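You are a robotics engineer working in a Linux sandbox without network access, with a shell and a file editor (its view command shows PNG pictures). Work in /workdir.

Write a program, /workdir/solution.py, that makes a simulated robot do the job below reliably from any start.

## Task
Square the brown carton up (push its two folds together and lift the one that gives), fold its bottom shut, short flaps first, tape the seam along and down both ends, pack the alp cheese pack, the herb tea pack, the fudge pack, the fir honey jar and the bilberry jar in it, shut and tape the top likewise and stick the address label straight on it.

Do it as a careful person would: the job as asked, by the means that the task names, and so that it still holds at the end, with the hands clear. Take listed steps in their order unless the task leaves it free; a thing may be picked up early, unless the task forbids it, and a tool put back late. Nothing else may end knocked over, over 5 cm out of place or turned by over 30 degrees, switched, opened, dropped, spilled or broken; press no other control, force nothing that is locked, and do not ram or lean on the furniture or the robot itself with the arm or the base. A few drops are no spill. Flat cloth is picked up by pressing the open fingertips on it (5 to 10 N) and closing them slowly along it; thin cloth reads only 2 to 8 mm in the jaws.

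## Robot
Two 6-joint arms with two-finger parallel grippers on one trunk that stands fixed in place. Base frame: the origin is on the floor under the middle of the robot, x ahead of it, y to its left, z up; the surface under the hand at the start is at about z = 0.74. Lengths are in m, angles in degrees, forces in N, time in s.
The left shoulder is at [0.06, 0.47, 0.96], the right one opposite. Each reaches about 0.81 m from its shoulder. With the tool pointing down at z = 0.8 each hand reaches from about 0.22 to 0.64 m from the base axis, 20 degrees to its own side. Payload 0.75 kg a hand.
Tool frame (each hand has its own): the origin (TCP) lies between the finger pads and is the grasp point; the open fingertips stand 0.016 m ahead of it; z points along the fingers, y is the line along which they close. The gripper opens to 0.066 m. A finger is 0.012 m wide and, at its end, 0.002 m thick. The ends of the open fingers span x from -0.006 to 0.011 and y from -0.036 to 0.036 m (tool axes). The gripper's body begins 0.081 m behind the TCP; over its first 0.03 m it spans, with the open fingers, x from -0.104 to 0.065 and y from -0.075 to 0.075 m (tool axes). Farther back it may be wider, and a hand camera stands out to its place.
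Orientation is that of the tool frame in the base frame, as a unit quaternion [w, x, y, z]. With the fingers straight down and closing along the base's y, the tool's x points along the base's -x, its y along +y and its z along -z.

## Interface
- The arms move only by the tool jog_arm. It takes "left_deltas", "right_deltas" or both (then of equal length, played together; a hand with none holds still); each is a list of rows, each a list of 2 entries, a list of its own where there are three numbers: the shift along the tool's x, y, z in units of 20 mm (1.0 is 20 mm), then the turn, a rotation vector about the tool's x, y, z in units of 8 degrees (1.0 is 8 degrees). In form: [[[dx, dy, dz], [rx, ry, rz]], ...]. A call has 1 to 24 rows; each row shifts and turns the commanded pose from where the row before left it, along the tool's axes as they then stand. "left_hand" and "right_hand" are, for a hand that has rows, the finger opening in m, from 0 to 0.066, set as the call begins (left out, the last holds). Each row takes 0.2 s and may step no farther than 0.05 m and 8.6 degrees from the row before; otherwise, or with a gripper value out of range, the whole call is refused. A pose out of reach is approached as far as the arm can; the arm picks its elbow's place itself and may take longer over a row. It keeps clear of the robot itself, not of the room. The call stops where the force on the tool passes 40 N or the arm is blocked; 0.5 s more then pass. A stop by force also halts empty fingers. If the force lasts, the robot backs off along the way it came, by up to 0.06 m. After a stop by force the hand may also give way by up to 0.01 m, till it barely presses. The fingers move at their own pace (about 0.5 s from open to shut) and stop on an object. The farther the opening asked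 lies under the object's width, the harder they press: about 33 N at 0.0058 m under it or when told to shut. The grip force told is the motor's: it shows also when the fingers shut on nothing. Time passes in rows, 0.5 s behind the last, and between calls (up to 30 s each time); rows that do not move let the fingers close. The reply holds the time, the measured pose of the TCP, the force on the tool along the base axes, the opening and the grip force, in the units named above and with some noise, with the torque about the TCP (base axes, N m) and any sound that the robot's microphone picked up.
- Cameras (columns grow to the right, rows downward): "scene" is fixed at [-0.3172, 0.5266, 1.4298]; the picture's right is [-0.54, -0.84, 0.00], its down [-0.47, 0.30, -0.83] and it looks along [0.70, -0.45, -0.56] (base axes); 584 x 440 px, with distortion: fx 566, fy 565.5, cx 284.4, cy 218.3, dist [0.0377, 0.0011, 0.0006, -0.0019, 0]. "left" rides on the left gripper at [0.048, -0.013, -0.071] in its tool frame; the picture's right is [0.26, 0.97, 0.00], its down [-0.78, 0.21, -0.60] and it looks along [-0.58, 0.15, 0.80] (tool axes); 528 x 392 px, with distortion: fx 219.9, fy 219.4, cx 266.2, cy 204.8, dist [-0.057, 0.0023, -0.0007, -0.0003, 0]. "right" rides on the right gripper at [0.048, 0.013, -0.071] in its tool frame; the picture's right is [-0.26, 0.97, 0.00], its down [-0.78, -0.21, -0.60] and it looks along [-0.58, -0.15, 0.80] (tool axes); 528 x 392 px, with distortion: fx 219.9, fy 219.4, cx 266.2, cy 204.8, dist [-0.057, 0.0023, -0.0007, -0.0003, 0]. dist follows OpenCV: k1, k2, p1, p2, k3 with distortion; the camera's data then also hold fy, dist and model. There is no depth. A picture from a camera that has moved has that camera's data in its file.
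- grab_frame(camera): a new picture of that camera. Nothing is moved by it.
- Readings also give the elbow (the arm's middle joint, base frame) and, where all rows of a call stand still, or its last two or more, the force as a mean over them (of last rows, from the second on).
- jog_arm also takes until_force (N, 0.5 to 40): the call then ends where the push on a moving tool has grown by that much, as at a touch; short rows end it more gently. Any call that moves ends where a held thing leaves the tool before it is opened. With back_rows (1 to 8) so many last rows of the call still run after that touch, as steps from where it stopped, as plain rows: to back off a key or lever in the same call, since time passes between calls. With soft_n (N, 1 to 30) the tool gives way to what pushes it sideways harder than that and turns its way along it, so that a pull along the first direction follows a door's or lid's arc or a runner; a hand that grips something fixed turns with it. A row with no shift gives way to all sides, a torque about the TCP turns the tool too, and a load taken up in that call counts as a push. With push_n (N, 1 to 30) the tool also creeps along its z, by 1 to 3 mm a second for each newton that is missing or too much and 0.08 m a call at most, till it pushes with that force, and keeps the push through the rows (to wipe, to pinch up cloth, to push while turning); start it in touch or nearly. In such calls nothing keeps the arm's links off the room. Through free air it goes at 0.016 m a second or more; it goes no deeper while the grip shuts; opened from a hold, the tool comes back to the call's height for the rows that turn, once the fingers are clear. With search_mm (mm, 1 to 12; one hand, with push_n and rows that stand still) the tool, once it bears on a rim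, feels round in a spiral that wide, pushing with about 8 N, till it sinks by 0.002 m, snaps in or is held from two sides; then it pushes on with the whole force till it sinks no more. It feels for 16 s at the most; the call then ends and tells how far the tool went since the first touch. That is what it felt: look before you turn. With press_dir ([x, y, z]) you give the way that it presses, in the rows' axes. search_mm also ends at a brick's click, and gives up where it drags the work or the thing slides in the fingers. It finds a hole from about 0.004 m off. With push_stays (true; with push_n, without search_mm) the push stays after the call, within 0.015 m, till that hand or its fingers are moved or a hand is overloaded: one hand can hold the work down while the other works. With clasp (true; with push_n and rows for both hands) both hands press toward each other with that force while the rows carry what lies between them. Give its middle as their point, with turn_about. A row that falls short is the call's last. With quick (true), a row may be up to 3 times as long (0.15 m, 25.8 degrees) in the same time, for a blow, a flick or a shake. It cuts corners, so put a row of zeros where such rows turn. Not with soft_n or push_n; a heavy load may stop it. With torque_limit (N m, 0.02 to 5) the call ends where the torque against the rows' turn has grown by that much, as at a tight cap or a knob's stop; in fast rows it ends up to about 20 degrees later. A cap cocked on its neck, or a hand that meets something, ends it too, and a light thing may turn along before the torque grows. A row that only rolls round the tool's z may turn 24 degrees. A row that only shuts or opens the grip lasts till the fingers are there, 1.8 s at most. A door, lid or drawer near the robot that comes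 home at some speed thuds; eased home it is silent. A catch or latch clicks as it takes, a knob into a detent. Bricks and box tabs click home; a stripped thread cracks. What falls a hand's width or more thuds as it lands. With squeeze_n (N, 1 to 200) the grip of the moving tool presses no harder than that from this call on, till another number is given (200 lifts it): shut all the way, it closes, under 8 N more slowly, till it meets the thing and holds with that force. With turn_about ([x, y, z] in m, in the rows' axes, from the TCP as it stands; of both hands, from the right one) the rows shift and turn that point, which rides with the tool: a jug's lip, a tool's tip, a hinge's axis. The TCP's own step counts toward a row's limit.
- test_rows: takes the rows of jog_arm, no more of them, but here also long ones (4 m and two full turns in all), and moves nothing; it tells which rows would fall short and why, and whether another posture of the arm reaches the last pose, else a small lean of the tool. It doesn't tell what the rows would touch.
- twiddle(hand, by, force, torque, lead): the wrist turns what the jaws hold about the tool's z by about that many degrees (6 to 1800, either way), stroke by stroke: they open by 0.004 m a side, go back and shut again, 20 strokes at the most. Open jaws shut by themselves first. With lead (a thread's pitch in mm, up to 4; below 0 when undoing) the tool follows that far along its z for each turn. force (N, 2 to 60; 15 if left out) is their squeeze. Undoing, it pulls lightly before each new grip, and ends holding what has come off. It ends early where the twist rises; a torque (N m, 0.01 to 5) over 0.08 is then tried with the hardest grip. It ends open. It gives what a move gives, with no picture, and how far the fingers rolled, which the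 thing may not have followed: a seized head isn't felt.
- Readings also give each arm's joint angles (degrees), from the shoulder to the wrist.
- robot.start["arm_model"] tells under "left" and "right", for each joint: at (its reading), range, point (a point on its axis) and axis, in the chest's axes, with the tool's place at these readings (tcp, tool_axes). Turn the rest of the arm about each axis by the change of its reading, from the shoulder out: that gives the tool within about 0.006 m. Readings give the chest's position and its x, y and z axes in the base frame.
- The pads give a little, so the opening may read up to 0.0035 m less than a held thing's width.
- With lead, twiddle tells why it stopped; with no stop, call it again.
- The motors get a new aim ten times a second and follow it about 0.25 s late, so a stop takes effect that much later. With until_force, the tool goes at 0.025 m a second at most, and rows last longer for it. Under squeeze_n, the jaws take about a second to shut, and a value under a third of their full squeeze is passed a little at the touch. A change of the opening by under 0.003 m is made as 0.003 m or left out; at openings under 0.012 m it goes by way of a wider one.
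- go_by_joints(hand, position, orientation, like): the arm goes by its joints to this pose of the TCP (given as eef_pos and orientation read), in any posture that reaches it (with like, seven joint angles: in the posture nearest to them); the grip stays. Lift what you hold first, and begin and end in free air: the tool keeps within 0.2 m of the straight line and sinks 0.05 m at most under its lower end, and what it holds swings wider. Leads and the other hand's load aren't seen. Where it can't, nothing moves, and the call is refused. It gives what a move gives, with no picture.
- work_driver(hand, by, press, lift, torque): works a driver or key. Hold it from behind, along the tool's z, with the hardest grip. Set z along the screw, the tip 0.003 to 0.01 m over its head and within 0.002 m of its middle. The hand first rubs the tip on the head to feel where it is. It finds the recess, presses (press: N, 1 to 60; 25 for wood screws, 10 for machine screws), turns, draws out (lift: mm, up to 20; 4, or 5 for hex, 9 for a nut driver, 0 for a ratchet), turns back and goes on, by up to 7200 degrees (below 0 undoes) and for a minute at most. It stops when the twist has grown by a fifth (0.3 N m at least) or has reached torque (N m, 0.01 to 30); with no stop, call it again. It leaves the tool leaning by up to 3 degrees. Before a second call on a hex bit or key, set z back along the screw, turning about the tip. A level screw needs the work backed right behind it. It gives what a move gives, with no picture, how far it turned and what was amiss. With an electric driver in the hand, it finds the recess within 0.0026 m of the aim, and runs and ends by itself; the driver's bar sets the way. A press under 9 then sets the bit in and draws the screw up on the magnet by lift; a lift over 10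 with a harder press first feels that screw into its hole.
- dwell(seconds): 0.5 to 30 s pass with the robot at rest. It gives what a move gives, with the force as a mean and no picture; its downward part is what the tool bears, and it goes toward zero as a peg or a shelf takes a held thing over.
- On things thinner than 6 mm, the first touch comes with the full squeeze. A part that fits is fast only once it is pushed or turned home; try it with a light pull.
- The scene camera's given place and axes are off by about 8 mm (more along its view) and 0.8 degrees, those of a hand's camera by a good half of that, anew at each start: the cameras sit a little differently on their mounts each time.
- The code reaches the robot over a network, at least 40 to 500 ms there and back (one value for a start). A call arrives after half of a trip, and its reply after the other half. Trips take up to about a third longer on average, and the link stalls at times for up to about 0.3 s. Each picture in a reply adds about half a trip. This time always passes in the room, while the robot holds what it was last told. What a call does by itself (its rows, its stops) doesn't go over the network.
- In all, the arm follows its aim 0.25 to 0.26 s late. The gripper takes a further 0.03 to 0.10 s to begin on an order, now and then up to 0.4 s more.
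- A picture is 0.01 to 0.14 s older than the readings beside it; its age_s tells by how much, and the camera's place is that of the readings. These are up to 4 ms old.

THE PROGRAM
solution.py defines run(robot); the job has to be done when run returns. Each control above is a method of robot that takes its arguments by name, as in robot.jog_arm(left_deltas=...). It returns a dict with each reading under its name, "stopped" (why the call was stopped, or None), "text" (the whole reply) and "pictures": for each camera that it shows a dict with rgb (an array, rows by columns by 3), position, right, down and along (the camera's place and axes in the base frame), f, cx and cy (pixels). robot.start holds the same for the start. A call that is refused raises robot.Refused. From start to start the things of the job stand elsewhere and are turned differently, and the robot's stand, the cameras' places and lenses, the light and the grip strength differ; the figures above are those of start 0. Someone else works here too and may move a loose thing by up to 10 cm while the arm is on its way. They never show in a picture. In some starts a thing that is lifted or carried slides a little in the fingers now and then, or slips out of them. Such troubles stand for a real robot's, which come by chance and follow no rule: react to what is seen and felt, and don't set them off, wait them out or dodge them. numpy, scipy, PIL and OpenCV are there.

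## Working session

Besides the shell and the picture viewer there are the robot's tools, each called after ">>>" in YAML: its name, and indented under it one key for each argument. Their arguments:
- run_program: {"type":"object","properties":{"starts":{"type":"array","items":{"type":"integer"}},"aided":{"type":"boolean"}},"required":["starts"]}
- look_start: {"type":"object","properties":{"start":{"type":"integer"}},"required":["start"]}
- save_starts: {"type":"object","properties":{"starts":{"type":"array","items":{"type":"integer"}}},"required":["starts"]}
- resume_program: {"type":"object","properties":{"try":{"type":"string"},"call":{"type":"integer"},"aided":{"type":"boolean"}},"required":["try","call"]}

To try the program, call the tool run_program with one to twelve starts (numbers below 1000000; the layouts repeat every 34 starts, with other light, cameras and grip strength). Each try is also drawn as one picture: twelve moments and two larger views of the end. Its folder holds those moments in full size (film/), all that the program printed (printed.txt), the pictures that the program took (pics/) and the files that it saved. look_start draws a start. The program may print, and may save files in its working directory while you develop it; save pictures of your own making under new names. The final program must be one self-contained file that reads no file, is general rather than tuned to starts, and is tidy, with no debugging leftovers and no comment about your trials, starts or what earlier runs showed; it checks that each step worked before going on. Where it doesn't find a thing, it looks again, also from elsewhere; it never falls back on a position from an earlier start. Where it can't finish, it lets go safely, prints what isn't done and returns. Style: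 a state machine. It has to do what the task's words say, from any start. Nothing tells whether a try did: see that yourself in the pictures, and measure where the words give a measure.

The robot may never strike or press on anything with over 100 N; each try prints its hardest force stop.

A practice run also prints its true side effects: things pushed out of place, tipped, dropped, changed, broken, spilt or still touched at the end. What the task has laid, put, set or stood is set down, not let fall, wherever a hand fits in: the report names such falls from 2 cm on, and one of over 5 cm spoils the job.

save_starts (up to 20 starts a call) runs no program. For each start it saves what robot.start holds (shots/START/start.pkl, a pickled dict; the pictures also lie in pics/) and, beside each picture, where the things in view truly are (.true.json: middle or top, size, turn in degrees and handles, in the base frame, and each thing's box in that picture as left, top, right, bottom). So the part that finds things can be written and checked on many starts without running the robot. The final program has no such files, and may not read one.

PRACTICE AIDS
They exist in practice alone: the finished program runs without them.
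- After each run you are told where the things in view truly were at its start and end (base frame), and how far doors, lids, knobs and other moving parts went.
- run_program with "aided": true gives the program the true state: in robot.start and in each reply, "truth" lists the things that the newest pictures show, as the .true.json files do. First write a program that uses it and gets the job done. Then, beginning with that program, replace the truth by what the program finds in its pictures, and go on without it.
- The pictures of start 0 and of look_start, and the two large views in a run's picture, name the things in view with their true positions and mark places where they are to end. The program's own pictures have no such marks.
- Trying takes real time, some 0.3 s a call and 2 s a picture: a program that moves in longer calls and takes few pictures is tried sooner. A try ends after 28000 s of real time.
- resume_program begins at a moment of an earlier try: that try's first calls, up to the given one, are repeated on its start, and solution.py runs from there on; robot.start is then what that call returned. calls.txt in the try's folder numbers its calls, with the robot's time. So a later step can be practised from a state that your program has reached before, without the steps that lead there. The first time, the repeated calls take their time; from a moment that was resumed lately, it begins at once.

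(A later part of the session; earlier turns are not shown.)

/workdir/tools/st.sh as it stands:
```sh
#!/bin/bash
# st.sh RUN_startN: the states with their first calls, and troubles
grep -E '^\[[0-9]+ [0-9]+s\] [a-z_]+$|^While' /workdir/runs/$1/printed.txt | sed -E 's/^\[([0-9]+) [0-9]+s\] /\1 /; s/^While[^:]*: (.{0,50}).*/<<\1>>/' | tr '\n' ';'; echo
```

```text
truly, at the start (base frame, m): brown carton middle [0.387, -0.003, 0.742], turned -63.0 degrees; alp cheese pack middle [0.303, 0.24, 0.761], turned -24.0 degrees; brown carton inside top [0.342, -0.026, 0.828], turned -63.0 degrees; herb tea pack middle [0.356, 0.435, 0.762], turned -78.0 degrees; fudge pack middle [0.427, 0.233, 0.756], turned 44.0 degrees; fir honey jar middle [0.523, 0.209, 0.764], turned 104.0 degrees; bilberry jar middle [0.3, 0.335, 0.764], turned -164.0 degrees; address label middle [0.483, -0.588, 0.815], turned -68.0 degrees; brown carton front bottom flap middle [0.299, -0.049, 0.742], turned to 0.0 degrees (shut 90.0, open 0.0); brown carton left bottom flap middle [0.286, -0.016, 0.749], turned to 0.0 degrees (shut 90.0, open 0.0); brown carton left top flap middle [0.455, 0.071, 0.749], turned to 0.0 degrees (shut 90.0, open 0.0); brown carton back bottom flap middle [0.376, -0.2, 0.752], turned to 0.0 degrees (shut 90.0, open 0.0); brown carton left wall middle [0.37, 0.028, 0.749], turned to 2.0 degrees (shut 90.0, open 0.0); brown carton back wall middle [0.464, -0.154, 0.752], turned to 178.0 degrees (shut 90.0, open 0.0); brown carton front top flap middle [0.474, 0.042, 0.742], turned to 0.0 degrees (shut 90.0, open 0.0); brown carton back top flap middle [0.552, -0.109, 0.752], turned to 0.0 degrees (shut 90.0, open 0.0)
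truly, at the end (base frame, m): brown carton middle [0.393, 0.043, 0.797], turned -27.0 degrees; address label middle [0.338, -0.069, 0.855], turned 61.0 degrees; red tape gun middle [0.509, -0.368, 0.769], turned -4.0 degrees; label feeder middle [0.507, -0.579, 0.777], turned -68.0 degrees; brown carton back top flap middle [0.337, -0.075, 0.853], turned to 90.2 degrees (shut 90.0, open 0.0); brown carton back wall middle [0.317, -0.113, 0.797], turned to 91.1 degrees (shut 90.0, open 0.0); brown carton right top flap middle [0.425, -0.071, 0.849], turned to 89.9 degrees (shut 90.0, open 0.0); brown carton right wall middle [0.464, -0.091, 0.797], turned to 88.9 degrees (shut 90.0, open 0.0); brown carton front top flap middle [0.374, 0.005, 0.853], turned to 90.2 degrees (shut 90.0, open 0.0); brown carton left top flap middle [0.286, 0.002, 0.849], turned to 89.9 degrees (shut 90.0, open 0.0); brown carton back bottom flap middle [0.337, -0.075, 0.742], turned to 90.0 degrees (shut 90.0, open 0.0)
truly, parts that move: brown carton front bottom flap turns from 90 (shut) to 0 (open) degrees: 0 at the start, -0.1 to 90.3 on the way, 90 at the end; brown carton left bottom flap turns from 90 (shut) to 0 (open) degrees: 0 at the start, 0 to 144.3 on the way, 89.7 at the end; brown carton left top flap turns from 90 (shut) to 0 (open) degrees: 0 at the start, -85.7 to 125.3 on the way, 89.9 at the end; brown carton back bottom flap turns from 90 (shut) to 0 (open) degrees: 0 at the start, -2.6 to 90.3 on the way, 90 at the end; brown carton left wall turns from 90 (shut) to 0 (open) degrees: 2 at the start, 2 to 135 on the way, 88.9 at the end; brown carton back wall turns from 90 (shut) to 0 (open) degrees: 178 at the start, 45 to 178 on the way, 91.1 at the end; brown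 carton front top flap turns from 90 (shut) to 0 (open) degrees: 0 at the start, -83.3 to 90.3 on the way, 90.2 at the end; brown carton back top flap turns from 90 (shut) to 0 (open) degrees: 0 at the start, -85.4 to 90.3 on the way, 90.2 at the end

start 35: the program ran to its end; ended at 1314 s after 763 calls; force stops 0; side effects: none; picture: runs/079_start35/film.png
truly, at the start (base frame, m): brown carton middle [0.418, 0.085, 0.742], turned -90.0 degrees; alp cheese pack middle [0.353, 0.302, 0.761], turned 19.0 degrees; brown carton inside top [0.368, 0.085, 0.828], turned -90.0 degrees; herb tea pack middle [0.52, 0.42, 0.762], turned -135.0 degrees; fudge pack middle [0.486, 0.273, 0.756], turned 155.0 degrees; fir honey jar middle [0.382, 0.494, 0.764], turned -117.0 degrees; bilberry jar middle [0.268, 0.436, 0.764], turned 41.0 degrees; address label middle [0.393, -0.45, 0.815], turned -90.0 degrees; brown carton front bottom flap middle [0.319, 0.085, 0.742], turned to 0.0 degrees (shut 90.0, open 0.0); brown carton back bottom flap middle [0.319, -0.085, 0.752], turned to 0.0 degrees (shut 90.0, open 0.0); brown carton left bottom flap middle [0.323, 0.12, 0.749], turned to 0.0 degrees (shut 90.0, open 0.0); brown carton right bottom flap middle [0.323, -0.12, 0.745], turned to -0.0 degrees (shut 90.0, open 0.0); brown carton back wall middle [0.418, -0.085, 0.752], turned to 178.0 degrees (shut 90.0, open 0.0); brown carton left wall middle [0.418, 0.12, 0.749], turned to 2.0 degrees (shut 90.0, open 0.0); brown carton right wall middle [0.418, -0.12, 0.745], turned to 2.0 degrees (shut 90.0, open 0.0); brown carton front top flap middle [0.517, 0.085, 0.742], turned to 0.0 degrees (shut 90.0, open 0.0)
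truly, at the end (base frame, m): brown carton middle [0.401, 0.049, 0.797], turned -27.0 degrees; address label middle [0.342, -0.063, 0.856], turned 62.0 degrees; label feeder middle [0.419, -0.451, 0.777], turned -89.0 degrees; red tape gun middle [0.446, -0.295, 0.769], turned 6.0 degrees; brown carton back wall middle [0.322, -0.106, 0.797], turned to 90.2 degrees (shut 90.0, open 0.0); brown carton back top flap middle [0.342, -0.067, 0.853], turned to 90.2 degrees (shut 90.0, open 0.0); brown carton right top flap middle [0.432, -0.064, 0.849], turned to 89.9 degrees (shut 90.0, open 0.0); brown carton right wall middle [0.47, -0.084, 0.797], turned to 89.8 degrees (shut 90.0, open 0.0); brown carton front top flap middle [0.381, 0.011, 0.853], turned to 90.2 degrees (shut 90.0, open 0.0); brown carton left top flap middle [0.292, 0.008, 0.849], turned to 89.9 degrees (shut 90.0, open 0.0); brown carton back bottom flap middle [0.342, -0.067, 0.742], turned to 90.0 degrees (shut 90.0, open 0.0)
truly, parts that move: brown carton front bottom flap turns from 90 (shut) to 0 (open) degrees: 0 at the start, -1.5 to 90.3 on the way, 90 at the end; brown carton back bottom flap turns from 90 (shut) to 0 (open) degrees: 0 at the start, -2.5 to 90.3 on the way, 90 at the end; brown carton left bottom flap turns from 90 (shut) to 0 (open) degrees: 0 at the start, 0 to 139 on the way, 89.7 at the end; brown carton right bottom flap turns from 90 (shut) to 0 (open) degrees: -0 at the start, -0 to 147.8 on the way, 89.7 at the end; brown carton back wall turns from 90 (shut) to 0 (open) degrees: 178 at the start, 45 to 178 on the way, 90.2 at the end; brown carton left wall turns from 90 (shut) to 0 (open) degrees: 2 at the start, 2 to 135 on the way, 89.8 at the end; brown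 carton right wall turns from 90 (shut) to 0 (open) degrees: 2 at the start, 2 to 90.8 on the way, 89.8 at the end; brown carton front top flap turns from 90 (shut) to 0 (open) degrees: 0 at the start, -83.2 to 90.3 on the way, 90.2 at the end

start 37: the program ran to its end; ended at 1438 s after 867 calls; force stops 0; side effects: none; picture: runs/079_start37/film.png
truly, at the start (base frame, m): brown carton middle [0.468, -0.015, 0.742], turned -90.0 degrees; alp cheese pack middle [0.333, 0.167, 0.761], turned 174.0 degrees; brown carton inside top [0.418, -0.015, 0.828], turned -90.0 degrees; herb tea pack middle [0.388, 0.36, 0.762], turned 97.0 degrees; fudge pack middle [0.648, 0.151, 0.756], turned 177.0 degrees; fir honey jar middle [0.596, 0.253, 0.764], turned 78.0 degrees; bilberry jar middle [0.526, 0.28, 0.764], turned 0.0 degrees; address label middle [0.443, -0.55, 0.815], turned -90.0 degrees; brown carton front bottom flap middle [0.369, -0.015, 0.742], turned to 0.0 degrees (shut 90.0, open 0.0); brown carton left bottom flap middle [0.373, 0.02, 0.749], turned to 0.0 degrees (shut 90.0, open 0.0); brown carton back bottom flap middle [0.369, -0.185, 0.752], turned to 0.0 degrees (shut 90.0, open 0.0); brown carton right bottom flap middle [0.373, -0.22, 0.745], turned to -0.0 degrees (shut 90.0, open 0.0); brown carton left wall middle [0.468, 0.02, 0.749], turned to 2.0 degrees (shut 90.0, open 0.0); brown carton back wall middle [0.468, -0.185, 0.752], turned to 178.0 degrees (shut 90.0, open 0.0); brown carton right wall middle [0.468, -0.22, 0.745], turned to 2.0 degrees (shut 90.0, open 0.0); brown carton front top flap middle [0.567, -0.015, 0.742], turned to 0.0 degrees (shut 90.0, open 0.0)
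truly, at the end (base frame, m): brown carton middle [0.403, 0.055, 0.797], turned -23.0 degrees; address label middle [0.353, -0.059, 0.855], turned 66.0 degrees; red tape gun middle [0.495, -0.391, 0.769], turned -7.0 degrees; label feeder middle [0.469, -0.55, 0.777], turned -90.0 degrees; brown carton back wall middle [0.337, -0.105, 0.797], turned to 91.0 degrees (shut 90.0, open 0.0); brown carton back top flap middle [0.354, -0.065, 0.853], turned to 90.2 degrees (shut 90.0, open 0.0); brown carton right top flap middle [0.442, -0.056, 0.849], turned to 89.9 degrees (shut 90.0, open 0.0); brown carton front top flap middle [0.386, 0.016, 0.853], turned to 90.2 degrees (shut 90.0, open 0.0); brown carton right wall middle [0.482, -0.073, 0.797], turned to 89.0 degrees (shut 90.0, open 0.0); brown carton left top flap middle [0.298, 0.007, 0.849], turned to 89.9 degrees (shut 90.0, open 0.0); brown carton back bottom flap middle [0.354, -0.065, 0.742], turned to 90.0 degrees (shut 90.0, open 0.0)
truly, parts that move: brown carton front bottom flap turns from 90 (shut) to 0 (open) degrees: 0 at the start, 0 to 90.3 on the way, 90 at the end; brown carton left bottom flap turns from 90 (shut) to 0 (open) degrees: 0 at the start, 0 to 148.4 on the way, 89.7 at the end; brown carton back bottom flap turns from 90 (shut) to 0 (open) degrees: 0 at the start, -2.6 to 90.3 on the way, 90 at the end; brown carton right bottom flap turns from 90 (shut) to 0 (open) degrees: -0 at the start, -0 to 147.4 on the way, 89.7 at the end; brown carton left wall turns from 90 (shut) to 0 (open) degrees: 2 at the start, 2 to 135 on the way, 89 at the end; brown carton back wall turns from 90 (shut) to 0 (open) degrees: 178 at the start, 45 to 178 on the way, 91 at the end; brown carton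 right wall turns from 90 (shut) to 0 (open) degrees: 2 at the start, 2 to 135 on the way, 89 at the end; brown carton front top flap turns from 90 (shut) to 0 (open) degrees: 0 at the start, -82 to 90.3 on the way, 90.2 at the end

start 40: the program ran to its end; ended at 1472 s after 837 calls; force stops 0; side effects: none; picture: runs/079_start40/film.png
truly, at the start (base frame, m): brown carton middle [0.405, 0.048, 0.742], turned -78.0 degrees; alp cheese pack middle [0.362, 0.257, 0.761], turned 44.0 degrees; brown carton inside top [0.356, 0.038, 0.828], turned -78.0 degrees; herb tea pack middle [0.461, 0.297, 0.762], turned 86.0 degrees; fudge pack middle [0.639, 0.366, 0.756], turned 135.0 degrees; fir honey jar middle [0.365, 0.404, 0.764], turned 97.0 degrees; bilberry jar middle [0.533, 0.424, 0.764], turned -3.0 degrees; address label middle [0.413, -0.53, 0.815], turned -83.0 degrees; brown carton back bottom flap middle [0.343, -0.139, 0.752], turned to 0.0 degrees (shut 90.0, open 0.0); brown carton back wall middle [0.44, -0.119, 0.752], turned to 178.0 degrees (shut 90.0, open 0.0); brown carton front bottom flap middle [0.308, 0.028, 0.742], turned to 0.0 degrees (shut 90.0, open 0.0); brown carton left bottom flap middle [0.305, 0.063, 0.749], turned to 0.0 degrees (shut 90.0, open 0.0); brown carton left wall middle [0.398, 0.082, 0.749], turned to 2.0 degrees (shut 90.0, open 0.0); brown carton back top flap middle [0.536, -0.099, 0.752], turned to 0.0 degrees (shut 90.0, open 0.0); brown carton front top flap middle [0.502, 0.068, 0.742], turned to 0.0 degrees (shut 90.0, open 0.0); brown carton left top flap middle [0.491, 0.101, 0.749], turned to 0.0 degrees (shut 90.0, open 0.0)
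truly, at the end (base frame, m): brown carton middle [0.396, 0.052, 0.797], turned -24.0 degrees; address label middle [0.347, -0.065, 0.855], turned 66.0 degrees; label feeder middle [0.439, -0.527, 0.777], turned -83.0 degrees; red tape gun middle [0.483, -0.343, 0.769], turned -6.0 degrees; brown carton back wall middle [0.327, -0.108, 0.797], turned to 91.0 degrees (shut 90.0, open 0.0); brown carton back top flap middle [0.345, -0.068, 0.853], turned to 90.2 degrees (shut 90.0, open 0.0); brown carton right top flap middle [0.433, -0.061, 0.849], turned to 89.9 degrees (shut 90.0, open 0.0); brown carton right wall middle [0.473, -0.078, 0.797], turned to 89.0 degrees (shut 90.0, open 0.0); brown carton front top flap middle [0.378, 0.012, 0.853], turned to 90.2 degrees (shut 90.0, open 0.0); brown carton left top flap middle [0.29, 0.005, 0.849], turned to 89.9 degrees (shut 90.0, open 0.0); brown carton back bottom flap middle [0.345, -0.068, 0.742], turned to 90.0 degrees (shut 90.0, open 0.0)
truly, parts that move: brown carton back bottom flap turns from 90 (shut) to 0 (open) degrees: 0 at the start, -2.6 to 90.3 on the way, 90 at the end; brown carton back wall turns from 90 (shut) to 0 (open) degrees: 178 at the start, 45 to 178 on the way, 91 at the end; brown carton front bottom flap turns from 90 (shut) to 0 (open) degrees: 0 at the start, 0 to 90.3 on the way, 90 at the end; brown carton left bottom flap turns from 90 (shut) to 0 (open) degrees: 0 at the start, 0 to 148.3 on the way, 89.7 at the end; brown carton left wall turns from 90 (shut) to 0 (open) degrees: 2 at the start, 2 to 135 on the way, 89 at the end; brown carton back top flap turns from 90 (shut) to 0 (open) degrees: 0 at the start, -84.9 to 90.3 on the way, 90.2 at the end; brown carton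 front top flap turns from 90 (shut) to 0 (open) degrees: 0 at the start, -86.8 to 90.3 on the way, 90.2 at the end; brown carton left top flap turns from 90 (shut) to 0 (open) degrees: 0 at the start, -83.5 to 127 on the way, 89.9 at the end

start 41: the program ran to its end; ended at 1360 s after 749 calls; force stops 0; side effects: none; picture: runs/079_start41/film.png
truly, at the start (base frame, m): brown carton middle [0.444, 0.122, 0.742], turned -85.0 degrees; alp cheese pack middle [0.327, 0.489, 0.761], turned 155.0 degrees; brown carton inside top [0.394, 0.117, 0.828], turned -85.0 degrees; herb tea pack middle [0.355, 0.345, 0.762], turned 125.0 degrees; fudge pack middle [0.512, 0.517, 0.756], turned -175.0 degrees; fir honey jar middle [0.497, 0.349, 0.764], turned 45.0 degrees; bilberry jar middle [0.249, 0.34, 0.764], turned 5.0 degrees; address label middle [0.255, -0.421, 0.815], turned -99.0 degrees; brown carton back bottom flap middle [0.361, -0.057, 0.752], turned to 0.0 degrees (shut 90.0, open 0.0); brown carton front bottom flap middle [0.345, 0.112, 0.742], turned to 0.0 degrees (shut 90.0, open 0.0); brown carton back wall middle [0.46, -0.048, 0.752], turned to 178.0 degrees (shut 90.0, open 0.0); brown carton left bottom flap middle [0.346, 0.147, 0.749], turned to 0.0 degrees (shut 90.0, open 0.0); brown carton left wall middle [0.44, 0.156, 0.749], turned to 2.0 degrees (shut 90.0, open 0.0); brown carton back top flap middle [0.558, -0.038, 0.752], turned to 0.0 degrees (shut 90.0, open 0.0); brown carton front top flap middle [0.542, 0.131, 0.742], turned to 0.0 degrees (shut 90.0, open 0.0); brown carton left top flap middle [0.535, 0.165, 0.749], turned to 0.0 degrees (shut 90.0, open 0.0)
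truly, at the end (base frame, m): brown carton middle [0.399, 0.042, 0.797], turned -27.0 degrees; address label middle [0.343, -0.073, 0.855], turned 63.0 degrees; label feeder middle [0.281, -0.425, 0.777], turned -99.0 degrees; red tape gun middle [0.449, -0.271, 0.769], turned 2.0 degrees; brown carton back wall middle [0.322, -0.114, 0.797], turned to 90.6 degrees (shut 90.0, open 0.0); brown carton back top flap middle [0.342, -0.075, 0.853], turned to 90.2 degrees (shut 90.0, open 0.0); brown carton right top flap middle [0.431, -0.072, 0.849], turned to 89.9 degrees (shut 90.0, open 0.0); brown carton right wall middle [0.469, -0.091, 0.797], turned to 89.4 degrees (shut 90.0, open 0.0); brown carton front top flap middle [0.38, 0.003, 0.853], turned to 90.2 degrees (shut 90.0, open 0.0); brown carton left top flap middle [0.291, 0.0, 0.849], turned to 89.9 degrees (shut 90.0, open 0.0); brown carton back bottom flap middle [0.342, -0.075, 0.742], turned to 90.0 degrees (shut 90.0, open 0.0)
truly, parts that move: brown carton back bottom flap turns from 90 (shut) to 0 (open) degrees: 0 at the start, -2.5 to 90.3 on the way, 90 at the end; brown carton front bottom flap turns from 90 (shut) to 0 (open) degrees: 0 at the start, 0 to 90.3 on the way, 90 at the end; brown carton back wall turns from 90 (shut) to 0 (open) degrees: 178 at the start, 45 to 178 on the way, 90.6 at the end; brown carton left bottom flap turns from 90 (shut) to 0 (open) degrees: 0 at the start, 0 to 147.8 on the way, 89.7 at the end; brown carton left wall turns from 90 (shut) to 0 (open) degrees: 2 at the start, 2 to 135 on the way, 89.4 at the end; brown carton back top flap turns from 90 (shut) to 0 (open) degrees: 0 at the start, -85.5 to 90.3 on the way, 90.2 at the end; brown carton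 front top flap turns from 90 (shut) to 0 (open) degrees: 0 at the start, -82 to 90.3 on the way, 90.2 at the end; brown carton left top flap turns from 90 (shut) to 0 (open) degrees: 0 at the start, -86.2 to 127 on the way, 89.9 at the end

start 48: the program ran to its end; ended at 1341 s after 837 calls; force stops 1, the hardest at 40 N; side effects: none; picture: runs/079_start48/film.png
truly, at the start (base frame, m): brown carton middle [0.418, 0.185, 0.742], turned -90.0 degrees; alp cheese pack middle [0.325, 0.599, 0.761], turned 145.0 degrees; brown carton inside top [0.368, 0.185, 0.828], turned -90.0 degrees; herb tea pack middle [0.349, 0.374, 0.762], turned -170.0 degrees; fudge pack middle [0.542, 0.551, 0.756], turned 47.0 degrees; fir honey jar middle [0.304, 0.496, 0.764], turned -117.0 degrees; bilberry jar middle [0.449, 0.589, 0.764], turned -148.0 degrees; address label middle [0.393, -0.35, 0.815], turned -90.0 degrees; brown carton back bottom flap middle [0.319, 0.015, 0.752], turned to 0.0 degrees (shut 90.0, open 0.0); brown carton back wall middle [0.418, 0.015, 0.752], turned to 178.0 degrees (shut 90.0, open 0.0); brown carton right bottom flap middle [0.323, -0.02, 0.745], turned to -0.0 degrees (shut 90.0, open 0.0); brown carton back top flap middle [0.517, 0.015, 0.752], turned to 0.0 degrees (shut 90.0, open 0.0); red tape gun middle [0.432, -0.193, 0.769], turned 5.0 degrees; brown carton front bottom flap middle [0.319, 0.185, 0.742], turned to 0.0 degrees (shut 90.0, open 0.0); brown carton left bottom flap middle [0.323, 0.22, 0.749], turned to 0.0 degrees (shut 90.0, open 0.0); brown carton left wall middle [0.418, 0.22, 0.749], turned to 2.0 degrees (shut 90.0, open 0.0)
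truly, at the end (base frame, m): brown carton middle [0.405, 0.109, 0.797], turned -20.0 degrees; address label middle [0.365, -0.01, 0.855], turned 67.0 degrees; label feeder middle [0.417, -0.359, 0.777], turned -92.0 degrees; red tape gun middle [0.433, -0.193, 0.769], turned 4.0 degrees; brown carton front top flap middle [0.39, 0.068, 0.853], turned to 90.2 degrees (shut 90.0, open 0.0); brown carton left top flap middle [0.304, 0.055, 0.849], turned to 89.9 degrees (shut 90.0, open 0.0); brown carton left wall middle [0.263, 0.069, 0.797], turned to 88.3 degrees (shut 90.0, open 0.0); brown carton back wall middle [0.35, -0.056, 0.797], turned to 91.7 degrees (shut 90.0, open 0.0); brown carton back top flap middle [0.365, -0.015, 0.853], turned to 90.2 degrees (shut 90.0, open 0.0)
truly, parts that move: brown carton back bottom flap turns from 90 (shut) to 0 (open) degrees: 0 at the start, -2.6 to 90.3 on the way, 90 at the end; brown carton back wall turns from 90 (shut) to 0 (open) degrees: 178 at the start, 45 to 178 on the way, 91.7 at the end; brown carton right bottom flap turns from 90 (shut) to 0 (open) degrees: -0 at the start, -0 to 142.3 on the way, 89.7 at the end; brown carton back top flap turns from 90 (shut) to 0 (open) degrees: 0 at the start, -84.9 to 90.3 on the way, 90.2 at the end; brown carton front bottom flap turns from 90 (shut) to 0 (open) degrees: 0 at the start, -1.5 to 90.3 on the way, 90 at the end; brown carton left bottom flap turns from 90 (shut) to 0 (open) degrees: 0 at the start, 0 to 147.8 on the way, 89.7 at the end; brown carton left wall turns from 90 (shut) to 0 (open) degrees: 2 at the start, 2 to 135 on the way, 88.3 at the end; brown carton left top flap turns from 90 (shut) to 0 (open) degrees: 0 at the start, -84.2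 to 127 on the way, 89.9 at the end
```

```bash
cd /workdir && ls && for s in 52 53 58 66 67 36 34 35 37 40 41 48; do echo "== $s"; bash tools/st.sh 079_start$s; done
```

```text
exp
pics
runs
shots
solution.py
src
src_ctx14
src_ctx15
src_ctx16
src_ctx17
start0
tmp
tools
== 52
0 survey;40 gather;40 make_room;67 square;100 true_up;104 stand_up;123 fold_short_flaps;159 fold_long_flaps;177 place_for_taping;181 fetch_gun;194 tape;261 return_gun;270 check_tape;280 turn_over;302 align;327 splay;356 pick;367 put;387 pick;400 put;420 pick;431 put;451 pick;463 put;482 pick;495 put;515 fold_short_flaps;538 fold_long_flaps;578 place_for_taping;<<the arm stopped: stopped in row 3 (left hand): the>>;594 place_for_taping;613 fetch_gun;626 tape;695 return_gun;704 check_tape;714 peel_label;728 stick_label;747 press_label;795 tidy_gun;795 rest;797 end;
== 53
0 survey;40 gather;<<the left arm has no way to get there.>>;47 gather;<<the left arm has no way to get there.>>;54 gather;<<the left arm has no way to get there.>>;61 gather;61 make_room;88 square;<<a goal is out of reach.>>;92 make_room;99 square;<<a goal is out of reach.>>;103 make_room;110 square;<<a goal is out of reach.>>;114 make_room;121 square;<<a goal is out of reach.>>;125 give_up;127 end;
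== 58
0 survey;42 gather;42 make_room;79 square;<<a finger missed its fold.>>;101 make_room;108 square;142 true_up;146 stand_up;167 fold_short_flaps;202 fold_long_flaps;221 place_for_taping;225 fetch_gun;237 tape;303 return_gun;312 check_tape;322 turn_over;345 align;371 splay;400 pick;411 put;429 pick;<<the arm stopped: stopped in row 6 (left hand): the>>;445 pick;456 put;475 pick;486 put;506 pick;518 put;537 pick;548 put;568 fold_short_flaps;591 fold_long_flaps;630 place_for_taping;634 fetch_gun;646 tape;715 return_gun;724 check_tape;734 peel_label;747 stick_label;766 press_label;814 tidy_gun;814 rest;815 end;
== 66
0 survey;40 gather;40 make_room;79 square;114 true_up;<<the walls have sunk back.>>;122 make_room;129 square;163 true_up;<<the walls have sunk back.>>;171 make_room;178 square;<<the left arm has no way to get there.>>;182 make_room;189 square;<<the left arm has no way to get there.>>;193 make_room;200 square;<<the left arm has no way to get there.>>;204 make_room;211 square;<<the left arm has no way to get there.>>;215 give_up;216 end;
== 67
0 survey;40 gather;40 make_room;64 square;96 true_up;100 stand_up;121 fold_short_flaps;155 fold_long_flaps;172 place_for_taping;176 fetch_gun;189 tape;257 return_gun;266 check_tape;276 turn_over;298 align;323 splay;350 pick;<<the arm stopped: stopped in row 8 (left hand): the>>;365 pick;<<the arm stopped: stopped in row 5 (left hand): the>>;381 pick;392 put;411 pick;<<the arm stopped: stopped in row 6 (left hand): the>>;428 pick;439 put;455 pick;469 put;489 pick;500 put;519 pick;<<the arm stopped: stopped in row 8 (left hand): the>>;534 pick;545 put;562 fold_short_flaps;585 fold_long_flaps;624 place_for_taping;641 fetch_gun;653 tape;726 return_gun;735 check_tape;745 peel_label;757 stick_label;777 press_label;824 tidy_gun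;824 rest;825 end;
== 36
0 survey;40 gather;40 make_room;75 square;113 true_up;117 stand_up;138 fold_short_flaps;171 fold_long_flaps;190 place_for_taping;194 fetch_gun;207 tape;275 return_gun;284 check_tape;294 turn_over;318 align;344 splay;372 pick;383 put;403 pick;415 put;431 pick;442 put;460 pick;472 put;491 pick;504 put;523 fold_short_flaps;546 fold_long_flaps;586 place_for_taping;590 fetch_gun;602 tape;675 return_gun;684 check_tape;694 peel_label;710 stick_label;730 press_label;778 tidy_gun;778 rest;779 end;
== 34
0 survey;39 gather;39 make_room;76 square;107 true_up;111 stand_up;131 fold_short_flaps;165 fold_long_flaps;183 place_for_taping;187 fetch_gun;200 tape;273 return_gun;282 check_tape;<<there is not enough tape on the near end.>>;296 place_for_taping;300 fetch_gun;312 tape;372 return_gun;381 check_tape;393 turn_over;417 align;442 splay;471 pick;482 put;502 pick;<<the herb tea pack has been moved.>>;514 pick;534 put;554 pick;565 put;581 pick;594 put;613 pick;624 put;643 fold_short_flaps;666 fold_long_flaps;703 place_for_taping;707 fetch_gun;719 tape;786 return_gun;795 check_tape;805 peel_label;817 stick_label;838 press_label;887 tidy_gun;887 rest;888 end;
== 35
0 survey;40 gather;40 make_room;59 square;90 true_up;94 stand_up;115 fold_short_flaps;150 fold_long_flaps;167 place_for_taping;171 fetch_gun;184 tape;256 return_gun;265 check_tape;275 turn_over;297 align;323 splay;351 pick;362 put;383 pick;397 put;416 pick;428 put;447 pick;459 put;478 pick;490 put;510 fold_short_flaps;532 fold_long_flaps;571 place_for_taping;575 fetch_gun;587 tape;663 return_gun;672 check_tape;682 peel_label;695 stick_label;714 press_label;762 tidy_gun;762 rest;763 end;
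== 37
0 survey;39 gather;<<the alp cheese pack has been moved.>>;50 gather;95 make_room;114 square;143 true_up;147 stand_up;167 fold_short_flaps;201 fold_long_flaps;219 place_for_taping;223 fetch_gun;236 tape;305 return_gun;314 check_tape;324 turn_over;348 align;<<the carton has been moved.>>;363 align;386 splay;413 pick;424 put;444 pick;458 put;477 pick;488 put;507 pick;521 put;540 pick;553 put;572 fold_short_flaps;593 fold_long_flaps;634 place_for_taping;653 fetch_gun;<<the arm stopped: stopped in row 8 (right hand): th>>;667 fetch_gun;688 tape;761 return_gun;770 check_tape;780 peel_label;797 stick_label;817 press_label;865 tidy_gun;865 rest;867 end;
== 40
0 survey;40 gather;40 make_room;65 square;95 true_up;99 stand_up;121 fold_short_flaps;157 fold_long_flaps;176 place_for_taping;180 fetch_gun;195 tape;267 return_gun;276 check_tape;286 turn_over;310 align;335 splay;364 pick;<<the arm stopped: stopped in row 7 (left hand): the>>;380 pick;<<the arm stopped: stopped in row 7 (left hand): the>>;396 pick;407 put;<<the arm stopped: stopped in row 6 (left hand): the>>;416 put;416 pick;427 put;447 pick;459 put;478 pick;491 put;510 pick;521 put;541 pick;554 put;573 fold_short_flaps;596 fold_long_flaps;635 place_for_taping;639 fetch_gun;653 tape;730 return_gun;739 check_tape;749 peel_label;764 stick_label;785 press_label;835 tidy_gun;835 rest;837 end;
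== 41
0 survey;40 gather;40 make_room;59 square;92 true_up;96 stand_up;115 fold_short_flaps;149 fold_long_flaps;166 place_for_taping;170 fetch_gun;183 tape;251 return_gun;260 check_tape;270 turn_over;292 align;317 splay;346 pick;357 put;377 pick;389 put;407 pick;420 put;438 pick;449 put;467 pick;479 put;498 fold_short_flaps;520 fold_long_flaps;559 place_for_taping;563 fetch_gun;575 tape;648 return_gun;657 check_tape;667 peel_label;681 stick_label;700 press_label;748 tidy_gun;748 rest;749 end;
== 48
0 survey;40 gather;40 make_room;75 square;108 true_up;112 stand_up;132 fold_short_flaps;169 fold_long_flaps;187 place_for_taping;207 fetch_gun;<<the arm stopped: stopped in row 9 (right hand): th>>;220 fetch_gun;234 tape;299 return_gun;308 check_tape;318 turn_over;341 align;366 splay;391 pick;402 put;421 pick;434 put;453 pick;464 put;482 pick;494 put;513 pick;526 put;545 fold_short_flaps;568 fold_long_flaps;609 place_for_taping;613 fetch_gun;627 tape;704 return_gun;713 check_tape;723 peel_label;739 stick_label;758 press_label;806 tidy_gun;836 rest;837 end;
```

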